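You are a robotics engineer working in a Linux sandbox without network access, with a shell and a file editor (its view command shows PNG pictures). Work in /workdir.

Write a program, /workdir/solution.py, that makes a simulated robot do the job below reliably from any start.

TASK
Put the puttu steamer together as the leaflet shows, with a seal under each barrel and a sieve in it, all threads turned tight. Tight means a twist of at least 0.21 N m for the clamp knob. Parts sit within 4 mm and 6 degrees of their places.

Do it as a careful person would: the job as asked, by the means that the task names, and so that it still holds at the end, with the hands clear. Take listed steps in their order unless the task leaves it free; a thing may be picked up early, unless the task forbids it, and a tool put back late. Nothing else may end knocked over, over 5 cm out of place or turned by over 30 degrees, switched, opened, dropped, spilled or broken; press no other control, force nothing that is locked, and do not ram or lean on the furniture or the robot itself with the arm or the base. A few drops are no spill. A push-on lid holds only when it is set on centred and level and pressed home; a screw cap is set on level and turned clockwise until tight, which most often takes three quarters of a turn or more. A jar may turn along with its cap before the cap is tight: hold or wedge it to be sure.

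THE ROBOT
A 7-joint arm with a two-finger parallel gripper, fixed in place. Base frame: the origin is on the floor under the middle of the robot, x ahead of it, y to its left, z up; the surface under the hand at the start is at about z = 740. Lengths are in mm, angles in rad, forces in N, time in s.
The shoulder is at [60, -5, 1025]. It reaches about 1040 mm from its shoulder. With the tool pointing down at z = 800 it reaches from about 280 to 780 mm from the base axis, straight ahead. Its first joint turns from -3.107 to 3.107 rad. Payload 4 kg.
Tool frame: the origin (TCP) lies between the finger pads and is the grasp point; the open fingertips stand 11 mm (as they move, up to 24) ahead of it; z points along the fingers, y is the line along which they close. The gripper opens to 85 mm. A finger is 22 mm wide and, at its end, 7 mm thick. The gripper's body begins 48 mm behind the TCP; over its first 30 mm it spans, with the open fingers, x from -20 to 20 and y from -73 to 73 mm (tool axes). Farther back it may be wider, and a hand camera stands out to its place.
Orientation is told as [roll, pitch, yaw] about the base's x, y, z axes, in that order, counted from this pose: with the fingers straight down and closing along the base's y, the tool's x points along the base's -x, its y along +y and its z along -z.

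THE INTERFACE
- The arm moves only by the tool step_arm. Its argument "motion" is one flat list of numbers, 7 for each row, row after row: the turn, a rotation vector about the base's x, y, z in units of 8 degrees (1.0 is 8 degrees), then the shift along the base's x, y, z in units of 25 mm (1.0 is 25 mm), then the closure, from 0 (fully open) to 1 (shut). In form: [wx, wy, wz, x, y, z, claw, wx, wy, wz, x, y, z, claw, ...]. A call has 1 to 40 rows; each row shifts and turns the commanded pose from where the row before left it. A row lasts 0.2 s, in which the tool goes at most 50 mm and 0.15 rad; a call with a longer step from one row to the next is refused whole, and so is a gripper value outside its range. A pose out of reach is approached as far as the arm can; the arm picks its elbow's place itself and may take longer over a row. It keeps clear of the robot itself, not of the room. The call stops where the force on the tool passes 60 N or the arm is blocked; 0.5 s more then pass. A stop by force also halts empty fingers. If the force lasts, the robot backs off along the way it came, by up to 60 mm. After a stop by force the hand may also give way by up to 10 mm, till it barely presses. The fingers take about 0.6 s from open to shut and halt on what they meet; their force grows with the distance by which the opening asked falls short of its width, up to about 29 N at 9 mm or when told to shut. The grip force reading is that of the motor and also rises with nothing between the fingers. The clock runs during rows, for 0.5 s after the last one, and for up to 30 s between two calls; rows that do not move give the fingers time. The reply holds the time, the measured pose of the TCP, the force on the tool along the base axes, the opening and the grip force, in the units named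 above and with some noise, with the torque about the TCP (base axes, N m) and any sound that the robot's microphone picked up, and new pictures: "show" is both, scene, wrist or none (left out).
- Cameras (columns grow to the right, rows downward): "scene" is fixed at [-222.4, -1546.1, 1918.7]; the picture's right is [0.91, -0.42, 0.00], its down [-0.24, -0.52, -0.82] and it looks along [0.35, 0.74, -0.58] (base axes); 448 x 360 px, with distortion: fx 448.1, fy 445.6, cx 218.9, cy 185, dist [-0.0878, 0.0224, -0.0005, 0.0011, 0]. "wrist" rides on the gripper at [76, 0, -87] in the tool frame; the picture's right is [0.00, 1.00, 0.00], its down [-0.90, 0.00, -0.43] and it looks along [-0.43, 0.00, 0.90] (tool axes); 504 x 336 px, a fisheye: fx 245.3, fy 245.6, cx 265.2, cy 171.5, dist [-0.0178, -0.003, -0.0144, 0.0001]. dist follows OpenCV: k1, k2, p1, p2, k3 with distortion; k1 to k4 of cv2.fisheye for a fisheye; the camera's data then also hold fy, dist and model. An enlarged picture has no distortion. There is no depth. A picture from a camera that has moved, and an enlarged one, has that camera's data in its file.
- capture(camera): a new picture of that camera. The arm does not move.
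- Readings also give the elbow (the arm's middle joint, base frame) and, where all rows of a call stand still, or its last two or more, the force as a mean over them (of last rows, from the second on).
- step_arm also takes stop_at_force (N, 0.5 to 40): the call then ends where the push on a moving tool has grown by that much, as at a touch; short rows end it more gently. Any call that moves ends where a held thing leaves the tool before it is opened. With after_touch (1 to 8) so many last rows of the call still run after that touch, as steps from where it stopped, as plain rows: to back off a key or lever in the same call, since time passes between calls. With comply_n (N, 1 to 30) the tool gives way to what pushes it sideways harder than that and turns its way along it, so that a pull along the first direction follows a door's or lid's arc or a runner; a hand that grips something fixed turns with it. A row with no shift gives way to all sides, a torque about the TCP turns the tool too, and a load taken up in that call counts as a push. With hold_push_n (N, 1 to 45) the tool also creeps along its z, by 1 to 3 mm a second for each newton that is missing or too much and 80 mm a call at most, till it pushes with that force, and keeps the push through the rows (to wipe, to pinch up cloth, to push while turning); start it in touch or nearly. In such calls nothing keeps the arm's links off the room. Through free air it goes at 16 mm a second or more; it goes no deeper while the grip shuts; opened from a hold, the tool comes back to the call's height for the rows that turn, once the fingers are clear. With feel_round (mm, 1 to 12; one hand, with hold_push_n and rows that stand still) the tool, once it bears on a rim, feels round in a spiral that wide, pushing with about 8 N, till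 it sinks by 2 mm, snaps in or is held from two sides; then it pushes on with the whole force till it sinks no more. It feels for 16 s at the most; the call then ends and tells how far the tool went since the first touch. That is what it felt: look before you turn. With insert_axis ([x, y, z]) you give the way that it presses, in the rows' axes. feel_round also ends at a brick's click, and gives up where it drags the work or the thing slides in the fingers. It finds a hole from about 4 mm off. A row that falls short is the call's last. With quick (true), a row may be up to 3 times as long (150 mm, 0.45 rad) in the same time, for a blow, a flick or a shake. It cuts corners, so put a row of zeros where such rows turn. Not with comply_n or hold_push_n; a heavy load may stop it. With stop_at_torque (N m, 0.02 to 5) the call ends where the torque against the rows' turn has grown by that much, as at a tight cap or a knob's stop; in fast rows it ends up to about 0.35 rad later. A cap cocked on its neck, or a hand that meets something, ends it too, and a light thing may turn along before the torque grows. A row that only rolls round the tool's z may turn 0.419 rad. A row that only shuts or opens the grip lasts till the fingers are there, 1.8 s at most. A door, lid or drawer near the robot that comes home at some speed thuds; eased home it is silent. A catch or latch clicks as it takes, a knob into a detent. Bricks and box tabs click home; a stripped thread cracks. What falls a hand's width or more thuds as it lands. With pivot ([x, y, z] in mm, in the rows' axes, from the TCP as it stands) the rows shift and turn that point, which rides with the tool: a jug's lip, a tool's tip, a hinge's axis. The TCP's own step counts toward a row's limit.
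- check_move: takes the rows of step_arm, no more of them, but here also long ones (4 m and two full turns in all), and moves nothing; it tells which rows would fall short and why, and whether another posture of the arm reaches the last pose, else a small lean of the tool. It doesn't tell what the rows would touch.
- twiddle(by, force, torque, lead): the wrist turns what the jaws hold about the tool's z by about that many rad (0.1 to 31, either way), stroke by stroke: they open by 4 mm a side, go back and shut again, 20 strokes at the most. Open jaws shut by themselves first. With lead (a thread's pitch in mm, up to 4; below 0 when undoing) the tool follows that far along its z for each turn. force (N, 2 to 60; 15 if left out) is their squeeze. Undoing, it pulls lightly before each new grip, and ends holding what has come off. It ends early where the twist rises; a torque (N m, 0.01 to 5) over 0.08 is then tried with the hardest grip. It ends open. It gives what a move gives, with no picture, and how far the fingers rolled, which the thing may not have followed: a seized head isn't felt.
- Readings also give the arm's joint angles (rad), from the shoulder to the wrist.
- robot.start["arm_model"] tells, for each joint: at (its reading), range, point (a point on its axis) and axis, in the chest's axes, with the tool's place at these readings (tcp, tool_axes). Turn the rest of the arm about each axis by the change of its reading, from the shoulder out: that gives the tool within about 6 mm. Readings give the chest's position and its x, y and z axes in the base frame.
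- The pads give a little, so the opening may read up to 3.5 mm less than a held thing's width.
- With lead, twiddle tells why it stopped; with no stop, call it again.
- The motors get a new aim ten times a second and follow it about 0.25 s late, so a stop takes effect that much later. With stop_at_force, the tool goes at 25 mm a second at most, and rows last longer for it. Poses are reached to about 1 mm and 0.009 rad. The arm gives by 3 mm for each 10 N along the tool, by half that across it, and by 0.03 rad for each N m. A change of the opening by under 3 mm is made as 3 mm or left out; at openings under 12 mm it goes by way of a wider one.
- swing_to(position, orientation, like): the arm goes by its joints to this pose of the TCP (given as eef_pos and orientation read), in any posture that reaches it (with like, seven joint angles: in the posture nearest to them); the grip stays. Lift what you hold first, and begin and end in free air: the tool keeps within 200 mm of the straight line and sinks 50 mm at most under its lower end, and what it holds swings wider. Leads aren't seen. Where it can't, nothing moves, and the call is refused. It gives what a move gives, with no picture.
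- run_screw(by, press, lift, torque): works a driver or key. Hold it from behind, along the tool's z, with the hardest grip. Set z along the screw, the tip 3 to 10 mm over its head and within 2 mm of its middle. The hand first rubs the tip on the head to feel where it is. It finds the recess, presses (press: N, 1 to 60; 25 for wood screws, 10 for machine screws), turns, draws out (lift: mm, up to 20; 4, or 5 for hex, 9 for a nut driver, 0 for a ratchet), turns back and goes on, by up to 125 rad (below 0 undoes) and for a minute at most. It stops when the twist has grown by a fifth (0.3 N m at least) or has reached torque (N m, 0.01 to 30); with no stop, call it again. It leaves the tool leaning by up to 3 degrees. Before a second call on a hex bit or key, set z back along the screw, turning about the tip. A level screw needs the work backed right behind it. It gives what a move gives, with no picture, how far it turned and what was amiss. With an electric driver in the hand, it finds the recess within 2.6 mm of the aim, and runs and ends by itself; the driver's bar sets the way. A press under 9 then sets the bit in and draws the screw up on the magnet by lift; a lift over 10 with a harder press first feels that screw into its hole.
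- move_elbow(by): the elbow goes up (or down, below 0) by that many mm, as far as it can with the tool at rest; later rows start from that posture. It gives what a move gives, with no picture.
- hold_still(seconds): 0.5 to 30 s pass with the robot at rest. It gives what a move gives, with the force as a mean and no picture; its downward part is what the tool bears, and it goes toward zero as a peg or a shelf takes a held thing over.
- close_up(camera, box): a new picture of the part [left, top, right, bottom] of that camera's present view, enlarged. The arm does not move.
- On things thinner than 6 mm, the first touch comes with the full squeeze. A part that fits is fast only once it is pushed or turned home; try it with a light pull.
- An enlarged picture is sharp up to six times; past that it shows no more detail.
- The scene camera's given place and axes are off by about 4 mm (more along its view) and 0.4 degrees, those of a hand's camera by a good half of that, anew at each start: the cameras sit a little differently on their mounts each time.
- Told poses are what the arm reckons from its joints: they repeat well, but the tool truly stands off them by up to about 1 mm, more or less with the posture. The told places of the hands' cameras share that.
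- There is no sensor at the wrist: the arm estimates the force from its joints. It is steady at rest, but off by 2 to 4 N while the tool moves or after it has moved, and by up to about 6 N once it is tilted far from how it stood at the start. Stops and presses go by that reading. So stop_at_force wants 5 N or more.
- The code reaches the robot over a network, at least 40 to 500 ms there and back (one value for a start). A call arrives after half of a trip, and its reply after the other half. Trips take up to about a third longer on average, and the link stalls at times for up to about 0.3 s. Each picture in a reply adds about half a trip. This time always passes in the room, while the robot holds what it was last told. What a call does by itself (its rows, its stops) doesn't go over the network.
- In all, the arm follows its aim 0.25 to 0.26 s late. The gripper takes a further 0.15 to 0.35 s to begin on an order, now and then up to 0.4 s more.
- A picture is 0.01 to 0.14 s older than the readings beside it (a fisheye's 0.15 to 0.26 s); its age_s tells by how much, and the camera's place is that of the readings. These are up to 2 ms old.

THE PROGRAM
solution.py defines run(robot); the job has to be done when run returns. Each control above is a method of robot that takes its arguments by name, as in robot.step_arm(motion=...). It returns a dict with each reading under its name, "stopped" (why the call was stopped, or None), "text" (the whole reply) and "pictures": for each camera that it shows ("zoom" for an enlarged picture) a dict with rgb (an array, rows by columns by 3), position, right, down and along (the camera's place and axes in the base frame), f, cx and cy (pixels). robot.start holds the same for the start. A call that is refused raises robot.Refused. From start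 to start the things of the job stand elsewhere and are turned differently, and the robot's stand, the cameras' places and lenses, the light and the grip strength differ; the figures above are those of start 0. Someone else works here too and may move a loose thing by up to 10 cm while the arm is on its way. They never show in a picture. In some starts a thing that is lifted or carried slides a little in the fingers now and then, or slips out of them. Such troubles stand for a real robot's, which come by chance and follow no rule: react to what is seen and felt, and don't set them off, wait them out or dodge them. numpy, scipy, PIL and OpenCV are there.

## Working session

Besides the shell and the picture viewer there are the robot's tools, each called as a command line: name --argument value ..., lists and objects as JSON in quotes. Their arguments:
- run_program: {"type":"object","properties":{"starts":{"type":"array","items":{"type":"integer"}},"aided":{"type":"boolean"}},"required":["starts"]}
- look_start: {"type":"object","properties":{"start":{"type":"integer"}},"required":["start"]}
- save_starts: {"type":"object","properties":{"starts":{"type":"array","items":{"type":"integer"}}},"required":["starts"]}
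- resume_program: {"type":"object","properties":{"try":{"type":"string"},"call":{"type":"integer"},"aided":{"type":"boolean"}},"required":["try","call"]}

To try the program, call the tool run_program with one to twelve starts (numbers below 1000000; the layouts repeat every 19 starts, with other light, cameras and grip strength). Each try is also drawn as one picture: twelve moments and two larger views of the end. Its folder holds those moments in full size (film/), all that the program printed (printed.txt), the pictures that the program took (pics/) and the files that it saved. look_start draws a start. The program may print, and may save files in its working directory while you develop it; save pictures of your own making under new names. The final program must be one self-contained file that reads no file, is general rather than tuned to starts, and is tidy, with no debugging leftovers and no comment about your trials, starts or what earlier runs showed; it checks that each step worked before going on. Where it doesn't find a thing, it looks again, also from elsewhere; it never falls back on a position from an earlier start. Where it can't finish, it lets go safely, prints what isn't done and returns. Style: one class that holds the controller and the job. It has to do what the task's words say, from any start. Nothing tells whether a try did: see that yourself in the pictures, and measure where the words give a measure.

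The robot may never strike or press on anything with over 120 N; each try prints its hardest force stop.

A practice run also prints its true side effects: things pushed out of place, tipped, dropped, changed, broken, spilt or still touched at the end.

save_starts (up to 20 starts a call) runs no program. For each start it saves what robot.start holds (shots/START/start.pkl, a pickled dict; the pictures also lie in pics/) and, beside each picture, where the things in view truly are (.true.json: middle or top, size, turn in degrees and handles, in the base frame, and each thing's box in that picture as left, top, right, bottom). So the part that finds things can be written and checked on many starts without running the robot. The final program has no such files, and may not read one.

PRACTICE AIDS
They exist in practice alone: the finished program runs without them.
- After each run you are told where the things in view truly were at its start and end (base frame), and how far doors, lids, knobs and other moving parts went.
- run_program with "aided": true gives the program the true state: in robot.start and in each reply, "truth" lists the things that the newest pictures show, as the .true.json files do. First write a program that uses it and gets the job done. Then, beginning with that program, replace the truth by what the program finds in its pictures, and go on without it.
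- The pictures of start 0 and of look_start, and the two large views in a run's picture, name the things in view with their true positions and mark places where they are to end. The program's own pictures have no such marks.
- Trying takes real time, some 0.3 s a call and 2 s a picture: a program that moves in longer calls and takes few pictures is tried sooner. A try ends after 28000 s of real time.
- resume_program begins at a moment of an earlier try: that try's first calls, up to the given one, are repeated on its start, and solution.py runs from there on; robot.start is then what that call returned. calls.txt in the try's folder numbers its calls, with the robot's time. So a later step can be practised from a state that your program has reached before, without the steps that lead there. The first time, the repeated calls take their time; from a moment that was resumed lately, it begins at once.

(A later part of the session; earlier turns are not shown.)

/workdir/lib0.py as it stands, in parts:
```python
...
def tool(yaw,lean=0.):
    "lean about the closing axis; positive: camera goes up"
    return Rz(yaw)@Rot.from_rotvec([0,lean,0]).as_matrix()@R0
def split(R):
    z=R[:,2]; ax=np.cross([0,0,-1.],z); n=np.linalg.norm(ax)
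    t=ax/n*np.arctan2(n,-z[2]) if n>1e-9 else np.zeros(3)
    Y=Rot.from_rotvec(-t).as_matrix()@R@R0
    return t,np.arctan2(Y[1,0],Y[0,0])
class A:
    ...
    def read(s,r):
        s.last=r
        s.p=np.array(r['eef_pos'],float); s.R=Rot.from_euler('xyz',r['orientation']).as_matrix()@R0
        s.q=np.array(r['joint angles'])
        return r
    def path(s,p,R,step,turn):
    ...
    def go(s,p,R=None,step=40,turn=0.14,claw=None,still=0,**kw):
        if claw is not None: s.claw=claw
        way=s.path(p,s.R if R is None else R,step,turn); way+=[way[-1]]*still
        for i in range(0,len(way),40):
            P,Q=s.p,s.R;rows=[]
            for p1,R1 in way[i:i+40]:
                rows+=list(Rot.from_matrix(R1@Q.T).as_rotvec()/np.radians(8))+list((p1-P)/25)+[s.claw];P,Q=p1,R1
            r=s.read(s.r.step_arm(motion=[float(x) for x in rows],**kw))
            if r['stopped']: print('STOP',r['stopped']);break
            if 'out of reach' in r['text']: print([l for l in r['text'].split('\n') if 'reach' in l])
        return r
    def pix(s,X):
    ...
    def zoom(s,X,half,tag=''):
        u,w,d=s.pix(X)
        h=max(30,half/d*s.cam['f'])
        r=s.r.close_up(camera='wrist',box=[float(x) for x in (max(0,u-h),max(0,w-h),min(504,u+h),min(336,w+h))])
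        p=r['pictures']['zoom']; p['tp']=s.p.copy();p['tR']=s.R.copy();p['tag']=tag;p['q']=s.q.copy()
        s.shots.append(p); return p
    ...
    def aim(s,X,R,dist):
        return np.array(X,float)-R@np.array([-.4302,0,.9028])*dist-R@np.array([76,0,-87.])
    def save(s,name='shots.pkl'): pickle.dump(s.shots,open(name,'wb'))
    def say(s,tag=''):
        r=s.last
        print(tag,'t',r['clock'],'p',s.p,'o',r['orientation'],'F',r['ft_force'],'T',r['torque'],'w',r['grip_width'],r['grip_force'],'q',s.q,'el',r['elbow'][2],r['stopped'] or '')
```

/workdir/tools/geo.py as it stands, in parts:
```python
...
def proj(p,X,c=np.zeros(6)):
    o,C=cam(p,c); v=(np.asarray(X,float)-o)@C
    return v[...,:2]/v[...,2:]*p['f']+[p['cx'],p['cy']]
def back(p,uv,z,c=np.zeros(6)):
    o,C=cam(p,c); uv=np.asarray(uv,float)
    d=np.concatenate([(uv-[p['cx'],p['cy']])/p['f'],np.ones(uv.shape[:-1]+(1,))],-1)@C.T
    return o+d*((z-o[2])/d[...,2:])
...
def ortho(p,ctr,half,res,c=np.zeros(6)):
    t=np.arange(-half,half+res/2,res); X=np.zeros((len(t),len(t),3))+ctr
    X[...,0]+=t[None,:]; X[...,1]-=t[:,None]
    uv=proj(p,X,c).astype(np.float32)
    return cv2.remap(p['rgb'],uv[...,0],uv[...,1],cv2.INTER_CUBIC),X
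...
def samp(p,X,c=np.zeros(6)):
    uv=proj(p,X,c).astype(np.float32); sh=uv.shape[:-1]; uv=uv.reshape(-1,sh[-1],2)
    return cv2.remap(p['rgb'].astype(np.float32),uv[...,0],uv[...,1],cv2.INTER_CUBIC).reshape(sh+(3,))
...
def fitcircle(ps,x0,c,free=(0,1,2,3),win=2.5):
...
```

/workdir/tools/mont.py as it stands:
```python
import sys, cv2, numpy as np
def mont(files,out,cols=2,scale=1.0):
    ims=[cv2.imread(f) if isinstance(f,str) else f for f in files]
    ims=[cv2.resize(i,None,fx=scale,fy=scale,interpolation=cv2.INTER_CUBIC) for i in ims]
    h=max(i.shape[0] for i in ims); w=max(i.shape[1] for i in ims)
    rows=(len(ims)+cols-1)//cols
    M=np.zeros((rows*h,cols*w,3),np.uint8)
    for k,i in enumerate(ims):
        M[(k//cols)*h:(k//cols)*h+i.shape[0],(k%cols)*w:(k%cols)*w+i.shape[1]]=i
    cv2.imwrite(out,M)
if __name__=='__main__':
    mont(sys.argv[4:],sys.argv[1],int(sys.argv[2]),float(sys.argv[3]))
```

View /workdir/v/a.png

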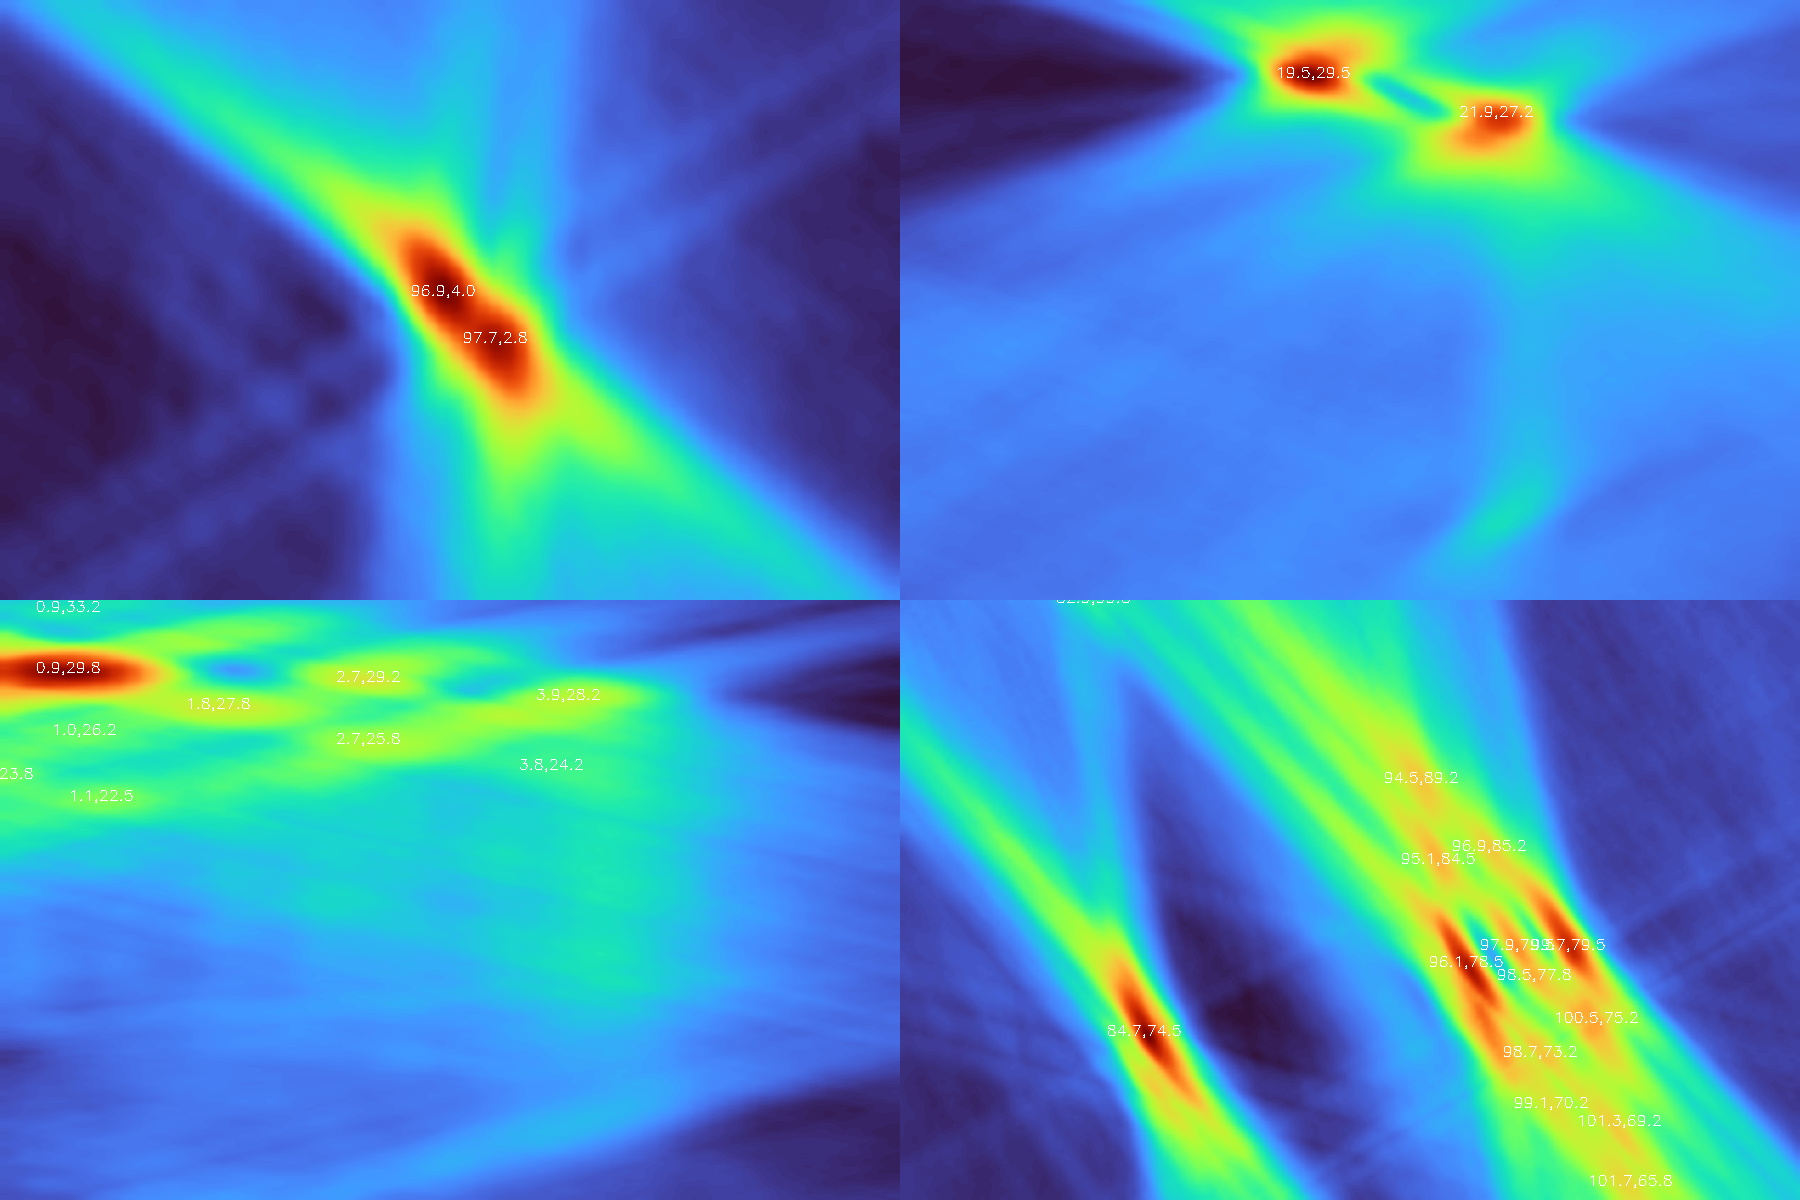

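```bash
cd /workdir; cat > tools/m2.py <<'E'
import sys; sys.path.insert(0,'tools')
from geo import *
from mont import mont
S=pickle.load(open('runs/005_start4/shots.pkl','rb'));c=np.load('cal4.npy')[:6]
g=lambda *t:[p for p in S if p['tag'] in t]
Dk=g('deck');B=g('boiler','boilerside')
x,e=fitcircle(B,[550,-70.1,814.5,84.7],c);print('ledge',x,e); Bc=x[:2]
def tri(ps,uvs):
    r=least_squares(lambda X:np.concatenate([proj(p,X,c)-u for p,u in zip(ps,uvs)]),[500,0,800.]);return r.x,abs(r.fun).max()
st,e=tri([B[0],B[5]],[[1398-1008,642-504],[346,685-504]]);print(st,e,np.linalg.norm(st[:2]-Bc),np.arctan2(*(st[:2]-Bc)[::-1]))
D=np.array([573.11,191.45])
a0=np.arctan2(145.64-191.45,545.75-573.11)+np.pi/3
ims=[]
for k in range(3):
    a=a0+k*2*np.pi/3
    x,e=fitcircle(Dk[:6],[*(D+115*np.array([np.cos(a),np.sin(a)])),744,5.5],c,win=4);print('ear hole',x,e,np.linalg.norm(x[:2]-D),np.arctan2(*(x[:2]-D)[::-1])-a)
    x,e=fitcircle(Dk[:6],[*x[:2],744,13],c,win=4);print('ear',x,e)
a0=np.arctan2(*(st[:2]-Bc)[::-1]);rr=np.linalg.norm(st[:2]-Bc)
for z in (st[2],812):
  for k in range(2):
    a=a0+k*2*np.pi/3
    for p in B: 
        im=ortho(p,[*(Bc+rr*np.array([np.cos(a),np.sin(a)])),z],30,.2,c)[0][:,:,::-1].copy()
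        cv2.drawMarker(im,(150,150),(0,0,255),0,10);ims.append(im)
mont(ims,'v/a.png',6)
def T(tag,uv,z): return back(g(tag)[0],uv,z,c)
ctr=T('seal',[248,240],749)
for r0 in (28,22):
  print('seal',fitcircle(g('seal'),[*ctr[:2],749,r0],c,free=(0,1,3)))
print('barrel',[fitcircle(g('barreltop','barrel'),[*T('barreltop',[251,236],875)[:2],875,r0],c,win=1.2) for r0 in (25.5,22.7)])
print('lid',[fitcircle(g('lidtop','lid'),[*T('lidtop',[254,240],z)[:2],z,r0],c,win=1.5) for r0,z in ((28,755),(8,769),(6,771))])
print('knob',[fitcircle(g('knobtop','knob'),[*T('knobtop',[252,236],z)[:2],z,r0],c,win=1) for r0,z in ((14.5,761),(13.3,762))])
print('sieve',[fitcircle(g('sievetop','sieve'),[*T('sievetop',[247,236],z)[:2],z,r0],c,win=1) for r0,z in ((21.5,743),(4,844),(6,842))])
print('gasket',[fitcircle(g('gasket'),[577,-329,749,r0],c,free=(0,1,3),win=4) for r0 in (95,84)])
print('weight',[fitcircle(g('weight'),[*T('weight',[251,345],772)[:2],772,r0],c,free=(0,1,3),win=1) for r0 in (8,)])
ims=[]
for tag,X,h in (('lid',[381,-296,756],35),('knob',[345,-464,751],20),('sieve',[452,-609,830],20),('weight',[371,212,756],20),('barrel',[479,375,830],60)):
    pass
E
python3 tools/m2.py
```

```text
ledge [549.74 -69.89 814.46  84.77] 0.17672854834162877
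[436.98 -69.88 842.93] 0.09686424157604279 112.76127512121126 3.1415636156927937
ear hole [627.92  93.08 744.21   4.74] 0.23495523327111556 112.60568311100589 -0.00047086177918131966
ear [627.93  93.22 744.25  12.42] 0.24564084523757312
ear hole [630.83 288.12 743.98   4.72] 0.1595494402162796 112.58898445023202 0.0001578747391133284
ear [630.92 288.14 743.93  12.43] 0.25087824455806107
ear hole [460.33 193.05 743.95   4.8 ] 0.15354353020120826 112.79292442129761 0.0005727078086188442
ear [460.42 193.1  744.02  12.33] 0.22387306090597558
seal (array([369.36, 137.24, 749.  ,  28.19]), np.float64(0.07179103267823272))
seal (array([369.93, 137.49, 749.  ,  22.17]), np.float64(0.03318545898755154))
barrel [(array([479.16, 374.72, 873.99,  25.47]), np.float64(0.17586147110424477)), (array([479.2 , 374.66, 875.63,  22.23]), np.float64(0.08071325703153676))]
lid [(array([ 380.85, -295.76,  754.78,   27.65]), np.float64(0.18346749083306868)), (array([ 380.74, -295.73,  768.67,    7.86]), np.float64(0.13092756932332472)), (array([ 380.79, -295.73,  770.55,    5.9 ]), np.float64(0.16631806203029376))]
knob [(array([ 344.22, -463.49,  760.55,   14.71]), np.float64(0.1393328770666029)), (array([ 344.28, -463.49,  761.5 ,   13.23]), np.float64(0.16504472810609805))]
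sieve [(array([ 452.28, -609.16,  743.  ,   21.38]), np.float64(0.16984777365452608)), (array([ 452.19, -609.08,  843.44,    4.42]), np.float64(0.1551344881068477)), (array([ 452.04, -609.08,  842.25,    6.42]), np.float64(0.1249393185217853))]
gasket [(array([ 576.6 , -329.01,  749.  ,   95.01]), np.float64(0.15265775610922105)), (array([ 575.72, -328.92,  749.  ,   85.12]), np.float64(0.279721505066604))]
weight [(array([371.11, 212.48, 772.  ,   7.83]), np.float64(0.0527232543897429))]
```

View /workdir/v/a.png

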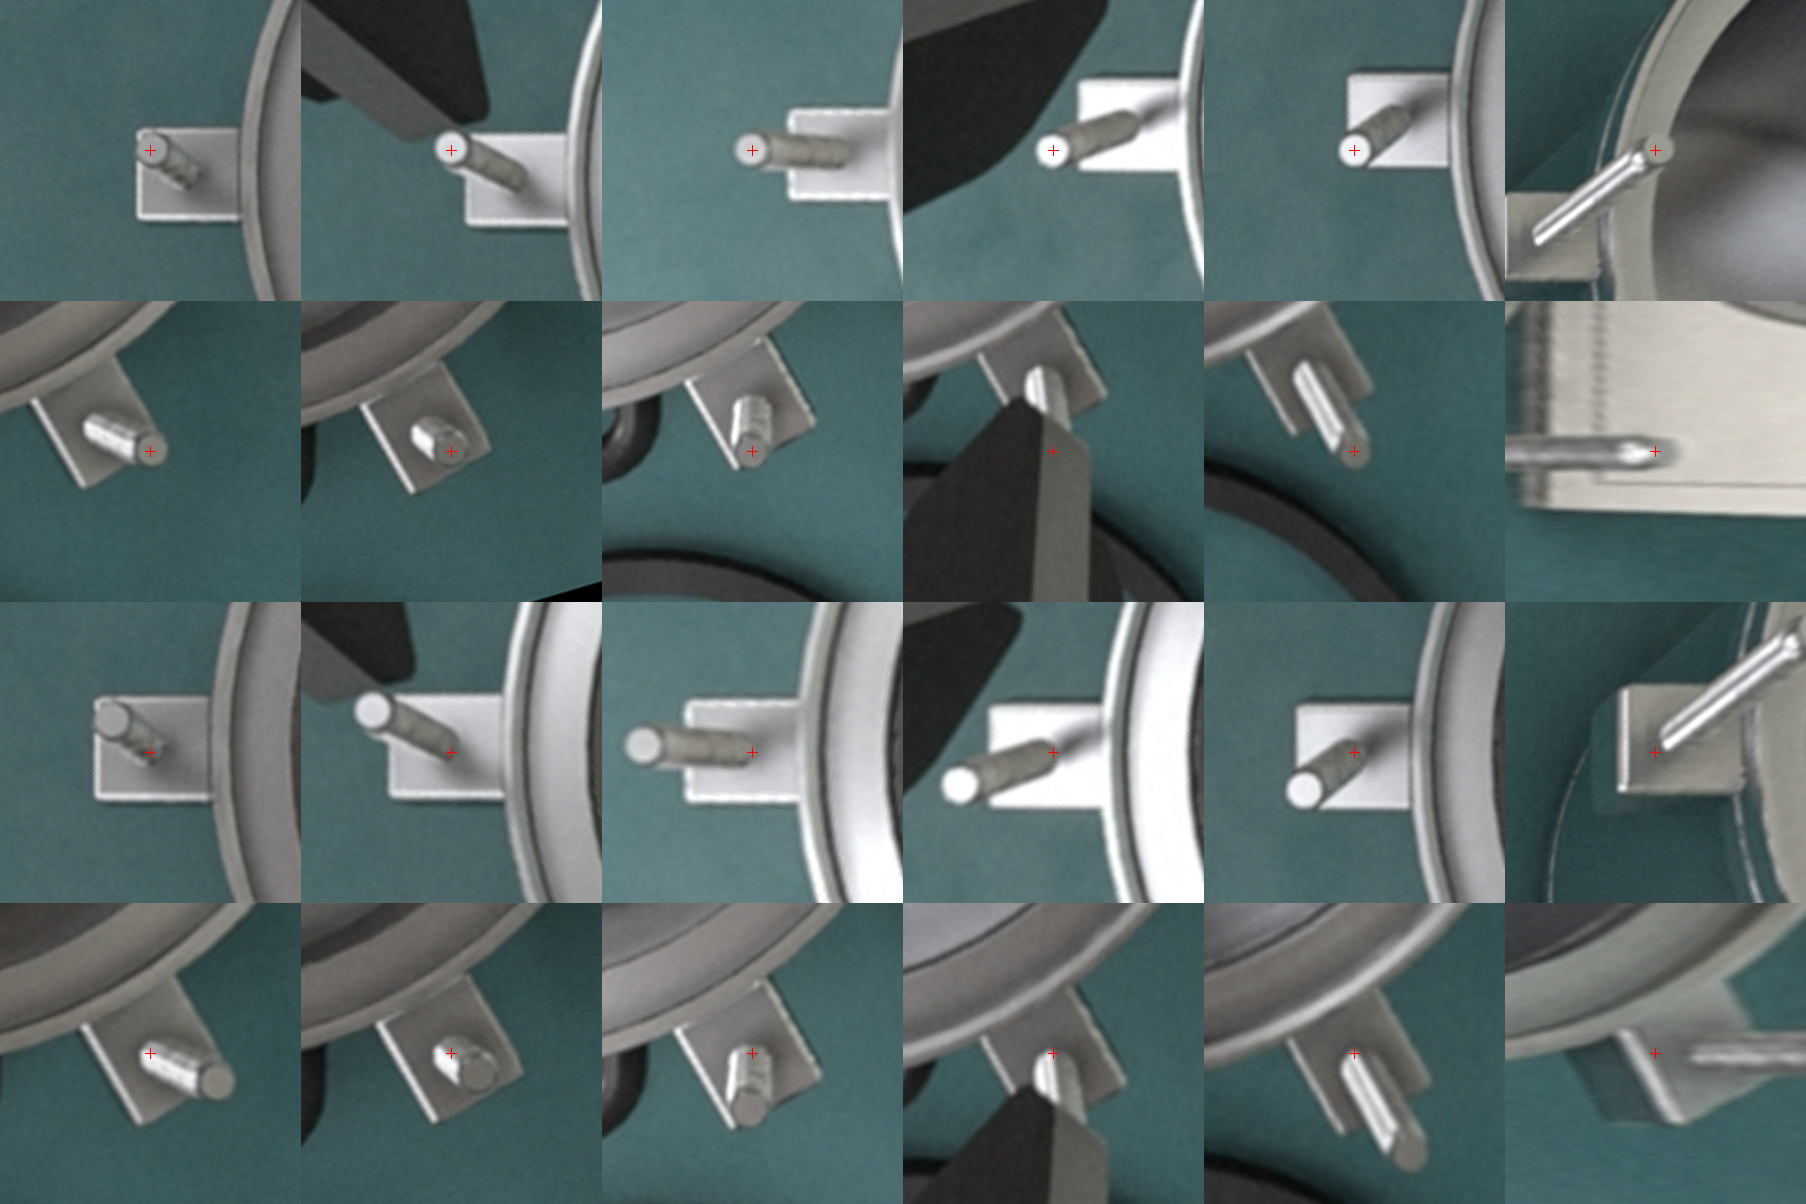

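```bash
cd /workdir; cat >> lib0.py <<'E'
    def grip(s,w,n=1):
        s.claw=float(np.clip(1-w/85,0,1)); return s.read(s.r.step_arm(motion=([0.]*6+[s.claw])*n))
    def to(s,xy,z,R=None,**kw): return s.go([xy[0],xy[1],z],R,still=2,**kw)
    def over(s,xy,z,R,H=950):
        s.to(s.p,max(H,s.p[2])); s.to(xy,H,R); s.to(xy,z,R)
    def touch(s,xy,z,R,f=6,step=2):
        return s.go([xy[0],xy[1],z],R,step=step,stop_at_force=f)
    def side(s,X,h=25):
        c=SC; v=np.array([c['right'],c['down'],c['along']])@(np.array(X,float)-c['position']);x=v[:2]/v[2];r2=x@x
        x=x*(1+c['dist'][0]*r2+c['dist'][1]*r2*r2);u=x*[c['f'],c['fy']]+[c['cx'],c['cy']]
        s.r.close_up(camera='scene',box=[float(t) for t in (u[0]-h,u[1]-h*.8,u[0]+h,u[1]+h*.8)])
def U(a): return np.array([np.cos(a),np.sin(a)])
SC=pickle.load(open('/workdir/shots/4/start.pkl','rb'))['pictures']['scene']
np.set_printoptions(precision=2,suppress=True,linewidth=200)
E
cat > exp.py <<'E'
def run(robot):
    a=A(robot)
    G=np.array([576.6,-329.0]);B=np.array([549.74,-69.89]);D=np.array([573.11,191.45])
    R=tool(np.pi)
    P=[450,50]
    a.over(P,790,R)
    for w in (85,60,45,30,15,0):
        a.grip(w); a.say(w); a.zoom(a.p+[0,0,-10],65); a.touch(P,740,R); a.say('touch'); print(a.last['text']) if w==85 else 0; a.to(P,780,R)
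    # gasket: take the wall on the side towards -y ; closing along y
    a.grip(30)
    g=G+90*U(np.pi/2)
    a.over(g,800,R); a.to(g,740+24+2.5,R,step=10); a.say('at'); a.grip(0); a.say('shut'); a.side([*G,750],30)
    a.to(g,800,R,step=10); a.say('up'); a.side([*G,790],30); a.r.capture(camera='wrist')
    b=B+90*U(np.pi/2)
    a.to(g,900,R,step=20);a.to(b,900,R,step=20);a.to(b,860,R,step=10); a.r.capture(camera='wrist');a.side([*B,820],35)
    a.touch(b,835,R,f=6,step=1); a.say('touch'); a.r.capture(camera='wrist');a.side([*B,820],35)
    a.grip(20); a.to(b,900,R,step=10); a.side([*B,820],35)
    a.grip(85);R=tool(np.pi,0.3);a.go(a.aim([*B,820],R,280),R,still=2);a.zoom([*B,820],130,'g')
    a.save()
E
cat lib0.py exp.py > solution.py
cat > tools/last.sh <<'E'
cd /workdir; d=$(ls -d runs/* | tail -1); echo $d; cat $d/printed.txt | cut -c1-${W:-230}; python3 tools/mont.py v/a.png ${1:-4} ${2:-1} $(ls $d/pics/*.png | grep -v /000_ | tail -${3:-12})
E
```

```text
(no output)
```

run_program --starts '[4]'

```text
start 4: the program ran to its end; ended at 81 s after 51 calls; force stops 0; side effects: none; picture: runs/006_start4/film.png
truly, at the start (base frame, mm): boiler gasket middle [577.0, -329.0, 744.0], turned 172.0 degrees; nozzle deck middle [560.0, 191.0, 755.0], turned -91.0 degrees; vent weight middle [371.0, 212.0, 756.0], turned 160.0 degrees; nozzle seal middle [369.0, 137.0, 744.0], turned 163.0 degrees; puttu barrel middle [479.0, 375.0, 808.0], turned -70.0 degrees; barrel sieve middle [537.0, -533.0, 792.0], turned -80.0 degrees; barrel lid middle [381.0, -296.0, 756.0], turned 68.0 degrees; nozzle seal middle [388.0, 290.0, 744.0], turned 167.0 degrees; puttu barrel middle [593.0, 441.0, 808.0], turned 10.0 degrees; barrel sieve middle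 [452.0, -609.0, 792.0], turned -9.0 degrees; barrel lid middle [602.0, -628.0, 756.0], turned 87.0 degrees; nozzle seal middle [373.0, 449.0, 744.0], turned -66.0 degrees; puttu barrel middle [763.0, 327.0, 808.0], turned 39.0 degrees; barrel sieve middle [672.0, -494.0, 792.0], turned 45.0 degrees; barrel lid middle [371.0, -626.0, 756.0], turned 82.0 degrees; clamp knob middle [345.0, -464.0, 751.0], turned -9.0 degrees
truly, at the end (base frame, mm): boiler gasket middle [558.0, -71.0, 823.0], turned 178.0 degrees; nozzle deck middle [560.0, 191.0, 755.0], turned -91.0 degrees; vent weight middle [371.0, 212.0, 756.0], turned 160.0 degrees; nozzle seal middle [369.0, 137.0, 744.0], turned 163.0 degrees; puttu barrel middle [479.0, 375.0, 808.0], turned -70.0 degrees; barrel sieve middle [537.0, -533.0, 792.0], turned -80.0 degrees; barrel lid middle [381.0, -296.0, 756.0], turned 68.0 degrees; nozzle seal middle [388.0, 290.0, 744.0], turned 167.0 degrees; puttu barrel middle [593.0, 441.0, 808.0], turned 10.0 degrees; barrel sieve middle [452.0, -609.0, 792.0], turned -9.0 degrees; barrel lid middle [602.0, -628.0, 756.0], turned 87.0 degrees; nozzle seal middle [373.0, 449.0, 744.0], turned -66.0 degrees; puttu barrel middle [763.0, 327.0, 808.0], turned 39.0 degrees; barrel sieve middle [672.0, -494.0, 792.0], turned 45.0 degrees; barrel lid middle [371.0, -626.0, 756.0], turned 82.0 degrees; clamp knob middle [345.0, -464.0, 751.0], turned -9.0 degrees
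] F [1.3, 1.6, 1.1] T [-0.14, 0.0, 0.13] w 30.4 0.0 q [-0.    0.67 -0.18  2.03  0.25  0.46 -0.36] el 1353.8 stopped in row 12: the force on the tool changed by as much as was asked; the commanded pose now lies on the row's line, as far along as the tool got
15 t 33.3 p [450.1  49.5 780.1] o [0.005, -0.007, 3.14] F [1.6, -0.3, 0.6] T [0.19, 0.02, -0.01] w 15.2 0.0 q [-0.01  0.64 -0.19  2.02  0.24  0.52 -0.35] el 1364.2 
STOP stopped in row 10: the force on the tool changed by as much as was asked; the commanded pose now lies on the row's line, as far along as the tool got
touch t 36.4 p [449.9  49.5 764.4] o [-0.002, 0.0, 3.14] F [1.9, 1.0, 2.4] T [0.01, 0.27, -0.04] w 15.2 0.1 q [-0.    0.67 -0.17  2.03  0.25  0.46 -0.36] el 1355.1 stopped in row 10: the force on the tool changed by as much as was asked; the commanded pose now lies on the row's line, as far along as the tool got
0 t 39.0 p [450.3  49.8 780.1] o [-0.002, 0.0, 3.14] F [1.3, -0.7, 1.4] T [0.27, 0.14, -0.06] w 0.0 30.8 q [-0.01  0.64 -0.19  2.02  0.23  0.5  -0.35] el 1363.9 
STOP stopped in row 11: the force on the tool changed by as much as was asked; the commanded pose now lies on the row's line, as far along as the tool got
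touch t 42.2 p [449.7  49.6 764. ] o [-0.002, 0.0, 3.14] F [0.3, 0.5, 2.1] T [0.09, -0.06, 0.1] w 0.0 30.9 q [ 0.    0.67 -0.17  2.03  0.24  0.46 -0.36] el 1355.2 stopped in row 11: the force on the tool changed by as much as was asked; the commanded pose now lies on the row's line, as far along as the tool got
at t 54.0 p [ 577.1 -239.8  766.9] o [0.003, -0.003, 3.138] F [2.0, 2.0, 2.0] T [-0.29, 0.09, 0.02] w 30.0 0.1 q [-0.51  0.92 -0.15  1.37  0.16  0.87  0.32] el 1280.0 
shut t 55.5 p [ 577.  -239.8  766.8] o [0.002, -0.003, 3.138] F [1.6, 1.8, 1.4] T [-0.19, 0.03, 0.02] w 7.9 41.9 q [-0.52  0.92 -0.15  1.37  0.16  0.87  0.32] el 1280.0 
up t 57.8 p [ 576.5 -239.2  800.7] o [0.002, -0.003, 3.138] F [0.8, 0.3, 0.0] T [0.05, -0.02, 0.01] w 7.9 42.2 q [-0.52  0.87 -0.15  1.35  0.15  0.93  0.32] el 1297.0 
STOP stopped in row 19: the force on the tool changed by as much as was asked; the commanded pose now lies on the row's line, as far along as the tool got
touch t 71.8 p [550.   19.4 844.3] o [0.005, 0.003, -3.138] F [1.3, 0.0, 2.5] T [-0.05, 0.11, 0.18] w 7.9 41.6 q [-0.07  0.66 -0.18  1.64  0.15  0.85 -0.16] el 1358.9 stopped in row 19: the force on the tool changed by as much as was asked; the commanded pose now lies on the row's line, as far along as the tool got
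```

```bash
bash /workdir/tools/last.sh 4 1 16
```

```text
runs/006_start4
85 t 9.9 p [450.   50.2 790.4] o [0.002, -0.001, 3.136] F [1.6, 0.4, 1.2] T [-0.09, 0.08, 0.16] w 85.1 0.2 q [-0.02  0.61 -0.21  2.01  0.24  0.54 -0.36] el 1369.1 
STOP stopped in row 6: the force on the tool changed by as much as was asked; the commanded pose now lies on the row's line, as far along as the tool got
touch t 12.2 p [449.8  50.3 782.6] o [0.004, -0.001, 3.136] F [-0.2, 0.6, -0.1] T [-0.05, -0.21, 0.01] w 85.1 0.1 q [-0.01  0.63 -0.2   2.02  0.24  0.52 -0.37] el 1365.0 stopped in row 6: the force on the tool changed by as much a
clock: 12.2
eef_pos: [449.8, 50.3, 782.6]
orientation: [0.004, -0.001, 3.136]
ft_force: [-0.2, 0.6, -0.1]
torque: [-0.05, -0.21, 0.01]
grip_width: 85.1
grip_force: 0.1
joint angles: [-0.014, 0.63, -0.199, 2.021, 0.244, 0.515, -0.367]
elbow: [306.9, -8.8, 1365.0]
joints allow a turn about the tool's z of: [4.014, -4.363]
chest position: [-0.1, 0.1, 1024.8]
chest axes: [[1.0, 0.0, 0.0], [0.0, 1.0, 0.0], [0.0, 0.0, 1.0]]
stopped in row 6: the force on the tool changed by as much as was asked; the commanded pose now lies on the row's line, as far along as the tool got
60 t 14.9 p [450.2  49.8 780. ] o [-0.003, 0.0, 3.142] F [-0.2, -0.2, 3.0] T [0.08, -0.15, 0.01] w 60.4 0.0 q [-0.02  0.64 -0.2   2.02  0.24  0.5  -0.35] el 1364.0 
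STOP stopped in row 14: the force on the tool changed by as much as was asked; the commanded pose now lies on the row's line, as far along as the tool got
touch t 18.8 p [449.8  50.1 758.8] o [0.0, 0.0, 3.141] F [-0.4, 0.3, 0.8] T [0.0, -0.07, 0.11] w 60.4 0.0 q [ 0.    0.68 -0.17  2.04  0.26  0.44 -0.37] el 1352.1 stopped in row 14: the force on the tool changed by as much as was a
45 t 21.4 p [450.2  49.8 779.8] o [0.0, 0.002, 3.141] F [2.3, 0.7, 1.1] T [-0.01, 0.31, 0.16] w 45.2 0.0 q [-0.02  0.64 -0.2   2.02  0.24  0.5  -0.36] el 1364.0 
STOP stopped in row 12: the force on the tool changed by as much as was asked; the commanded pose now lies on the row's line, as far along as the tool got
touch t 24.7 p [450.   50.3 761.6] o [0.0, 0.0, 3.141] F [1.0, 1.9, 1.9] T [-0.14, 0.19, 0.17] w 45.2 0.1 q [ 0.    0.68 -0.18  2.03  0.25  0.45 -0.37] el 1352.8 stopped in row 12: the force on the tool changed by as much as was a
30 t 27.3 p [450.1  49.5 780.1] o [0.0, 0.002, -3.133] F [1.2, -0.3, 0.4] T [0.18, 0.04, 0.08] w 30.4 0.0 q [-0.02  0.64 -0.2   2.02  0.24  0.5  -0.35] el 1364.1 
STOP stopped in row 12: the force on the tool changed by as much as was asked; the commanded pose now lies on the row's line, as far along as the tool got
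touch t 30.7 p [450.3  50.1 763.5] o [0.0, 0.0, 3.141] F [1.3, 1.6, 1.1] T [-0.14, 0.0, 0.13] w 30.4 0.0 q [-0.    0.67 -0.18  2.03  0.25  0.46 -0.36] el 1353.8 stopped in row 12: the force on the tool changed by as much as was as
15 t 33.3 p [450.1  49.5 780.1] o [0.005, -0.007, 3.14] F [1.6, -0.3, 0.6] T [0.19, 0.02, -0.01] w 15.2 0.0 q [-0.01  0.64 -0.19  2.02  0.24  0.52 -0.35] el 1364.2 
STOP stopped in row 10: the force on the tool changed by as much as was asked; the commanded pose now lies on the row's line, as far along as the tool got
touch t 36.4 p [449.9  49.5 764.4] o [-0.002, 0.0, 3.14] F [1.9, 1.0, 2.4] T [0.01, 0.27, -0.04] w 15.2 0.1 q [-0.    0.67 -0.17  2.03  0.25  0.46 -0.36] el 1355.1 stopped in row 10: the force on the tool changed by as much as was
0 t 39.0 p [450.3  49.8 780.1] o [-0.002, 0.0, 3.14] F [1.3, -0.7, 1.4] T [0.27, 0.14, -0.06] w 0.0 30.8 q [-0.01  0.64 -0.19  2.02  0.23  0.5  -0.35] el 1363.9 
STOP stopped in row 11: the force on the tool changed by as much as was asked; the commanded pose now lies on the row's line, as far along as the tool got
touch t 42.2 p [449.7  49.6 764. ] o [-0.002, 0.0, 3.14] F [0.3, 0.5, 2.1] T [0.09, -0.06, 0.1] w 0.0 30.9 q [ 0.    0.67 -0.17  2.03  0.24  0.46 -0.36] el 1355.2 stopped in row 11: the force on the tool changed by as much as was 
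at t 54.0 p [ 577.1 -239.8  766.9] o [0.003, -0.003, 3.138] F [2.0, 2.0, 2.0] T [-0.29, 0.09, 0.02] w 30.0 0.1 q [-0.51  0.92 -0.15  1.37  0.16  0.87  0.32] el 1280.0 
shut t 55.5 p [ 577.  -239.8  766.8] o [0.002, -0.003, 3.138] F [1.6, 1.8, 1.4] T [-0.19, 0.03, 0.02] w 7.9 41.9 q [-0.52  0.92 -0.15  1.37  0.16  0.87  0.32] el 1280.0 
up t 57.8 p [ 576.5 -239.2  800.7] o [0.002, -0.003, 3.138] F [0.8, 0.3, 0.0] T [0.05, -0.02, 0.01] w 7.9 42.2 q [-0.52  0.87 -0.15  1.35  0.15  0.93  0.32] el 1297.0 
STOP stopped in row 19: the force on the tool changed by as much as was asked; the commanded pose now lies on the row's line, as far along as the tool got
touch t 71.8 p [550.   19.4 844.3] o [0.005, 0.003, -3.138] F [1.3, 0.0, 2.5] T [-0.05, 0.11, 0.18] w 7.9 41.6 q [-0.07  0.66 -0.18  1.64  0.15  0.85 -0.16] el 1358.9 stopped in row 19: the force on the tool changed by as much as 
```

View /workdir/v/a.png

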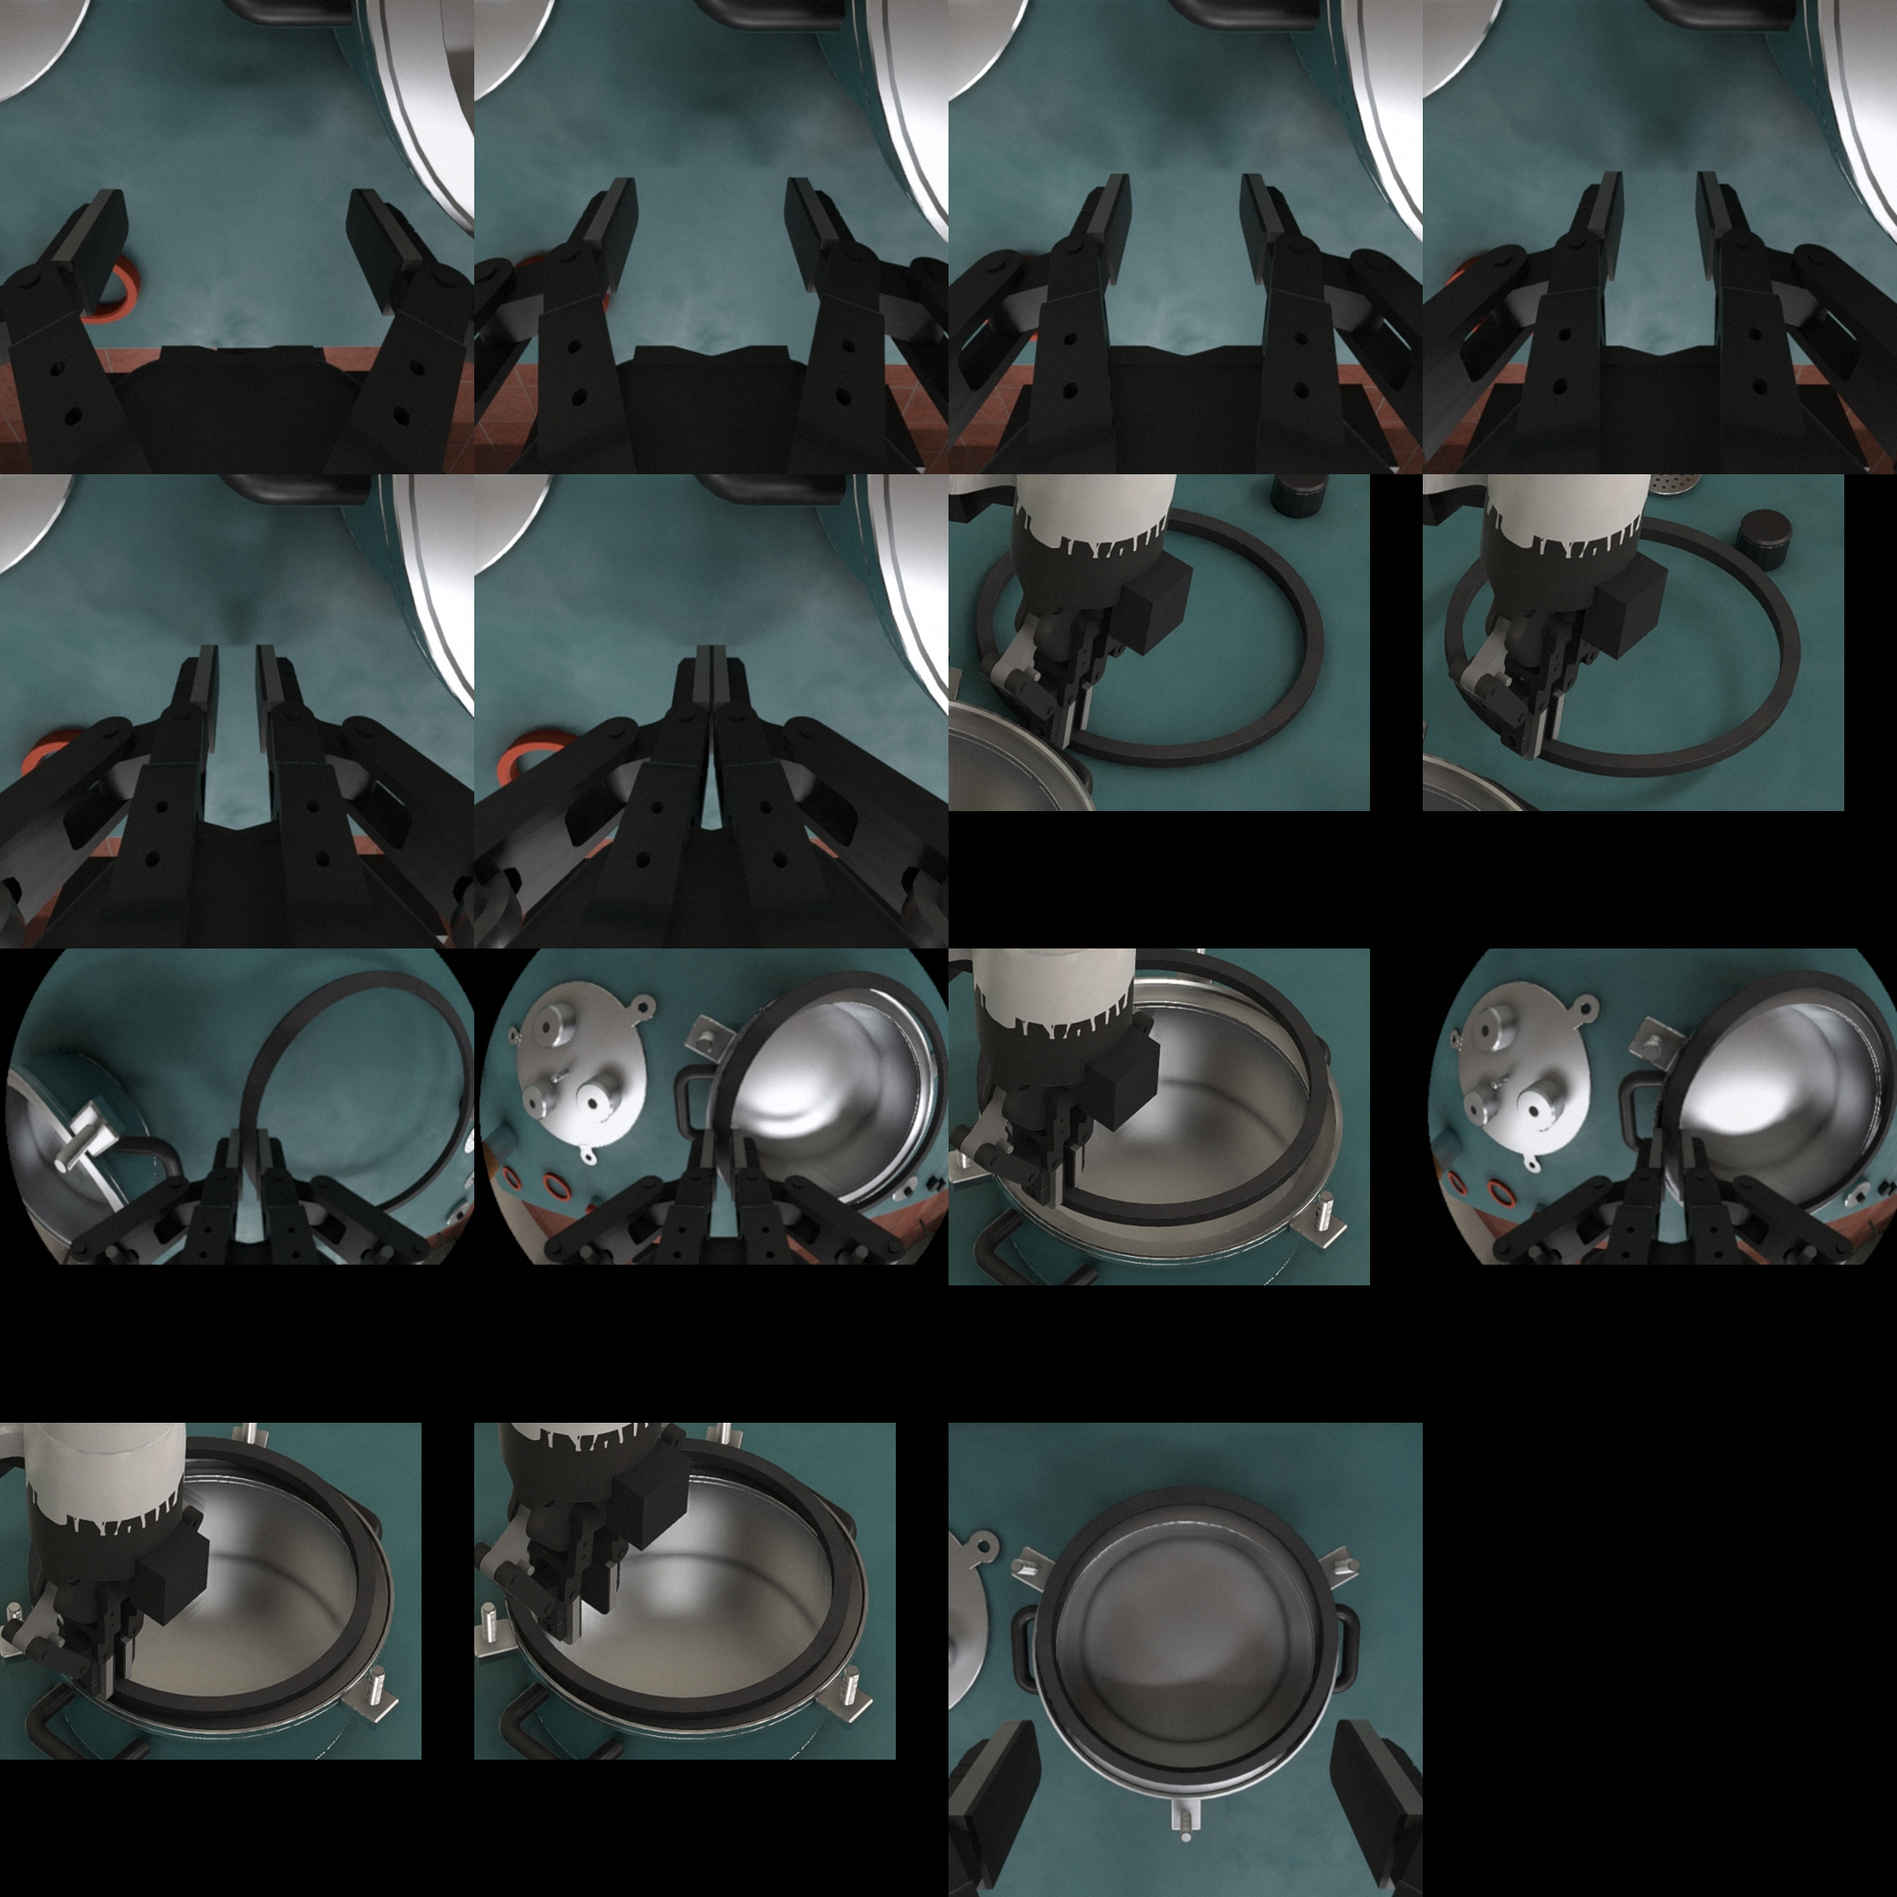

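```bash
cd /workdir; python3 - <<'E'
s=open('tools/geo.py').read()
s=s.replace("""    return v[...,:2]/v[...,2:]*p['f']+[p['cx'],p['cy']]""","""    if p.get('model')=='fisheye':
        n=np.maximum(np.hypot(v[...,:1],v[...,1:2]),1e-9);th=np.arctan2(n,v[...,2:]);k=p['dist']
        return v[...,:2]/n*th*(1+k[0]*th**2+k[1]*th**4+k[2]*th**6+k[3]*th**8)*[p['f'],p['fy']]+[p['cx'],p['cy']]
    return v[...,:2]/v[...,2:]*p['f']+[p['cx'],p['cy']]""")
s+='''
def hough(p,ctr,z,r,span,c,step=.25,sign=0,arc=None):
    a=np.linspace(0,2*np.pi,90,endpoint=False) if arc is None else arc;best=None;ctr=np.array(ctr[:2],float)
    for sp,st in ((span,span/12),(span/8,span/80)):
        t=np.arange(-sp,sp+st/2,st);G=np.stack(np.meshgrid(t,t),-1).reshape(-1,1,2)+ctr
        u=np.stack([np.cos(a),np.sin(a)],-1);sc=0;d=max(st,.5)
        for rr,sg in r:
            f=lambda q:np.log(samp(p,np.concatenate([G+u*q,np.full((len(G),len(a),1),z)],-1),c).clip(0)+8)
            D=f(rr+d)-f(rr-d)
            sc=sc+(np.clip(sg*D.mean(2),-.2,.6) if sg else np.clip(np.linalg.norm(D,axis=2),0,.8)).mean(1)
        ctr=G[sc.argmax(),0]
    return ctr,sc.max()
'''
open('tools/geo.py','w').write(s)
s=open('lib0.py').read()
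s=s.replace("print('STOP',r['stopped'])","print('STOP',r['stopped'][:50])").replace("""'q',s.q,'el',r['elbow'][2],r['stopped'] or '')""","""[l for l in r['text'].split('\\n') if not l.startswith(('clock','eef','orien','ft_','torque','grip_','joint','elbow','chest','stopped in row'))])""")
s+="import sys; sys.path.insert(0,'/workdir/tools')\nimport geo\nCAL=np.load('/workdir/cal4.npy')[:6]\n"
open('lib0.py','w').write(s)
E
cat > exp.py <<'E'
def run(robot):
    a=A(robot)
    G=np.array([576.6,-329.0]);B=np.array([549.74,-69.89]);D=np.array([573.11,191.45])
    R=tool(np.pi)
    a.grip(30)
    g=G+90*U(np.pi/2)
    a.over(g,800,R); a.to(g,740+24.3+3,R,step=10); a.grip(0); dz=749-a.p[2]
    a.to(g,900,R,step=20)
    p=robot.capture(camera='wrist')['pictures']['wrist']
    c,sc=geo.hough(p,G,a.p[2]+dz,[(95,1),(85,-1)],12,CAL); print(c,sc,a.p)
    b=B+a.p[:2]-c
    a.to(b,900,R,step=20);a.to(b,855,R,step=10)
    p=robot.capture(camera='wrist')['pictures']['wrist']
    c,sc=geo.hough(p,B,a.p[2]+dz,[(95,1)],3,CAL); print(c,sc,a.p)
    b=B+a.p[:2]-c
    a.to(b,850,R);a.touch(b,835,R,f=6,step=1); a.say('touch');a.side([*B,820],35)
    a.grip(20); a.to(b,900,R,step=10); a.side([*B,820],35)
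    a.grip(85);R=tool(np.pi,0.3);a.go(a.aim([*B,820],R,280),R,still=2);p=a.zoom([*B,820],130,'g')
    print(geo.hough(p,B,823.5,[(95,1)],5,CAL))
    # deck by its pin, camera over an ear
    ea=np.pi-0.0142+2*np.pi/3
    R=tool(ea+np.pi); a.grip(25)
    a.over(D,800,R); a.to(D,744+24.3+2,R,step=10);robot.hold_still(seconds=1); a.say('at'); a.grip(0); a.say('shut'); robot.capture(camera='wrist')
    a.to(D,800,R,step=5); a.read(robot.hold_still(seconds=1));a.say('up'); robot.capture(camera='wrist'); a.side([*D,790],45)
    a.to(D,900,R,step=10);p=robot.capture(camera='wrist')['pictures']['wrist']; a.shots.append(p)
    a.save()
E
cat lib0.py exp.py > solution.py
```

```text
(no output)
```

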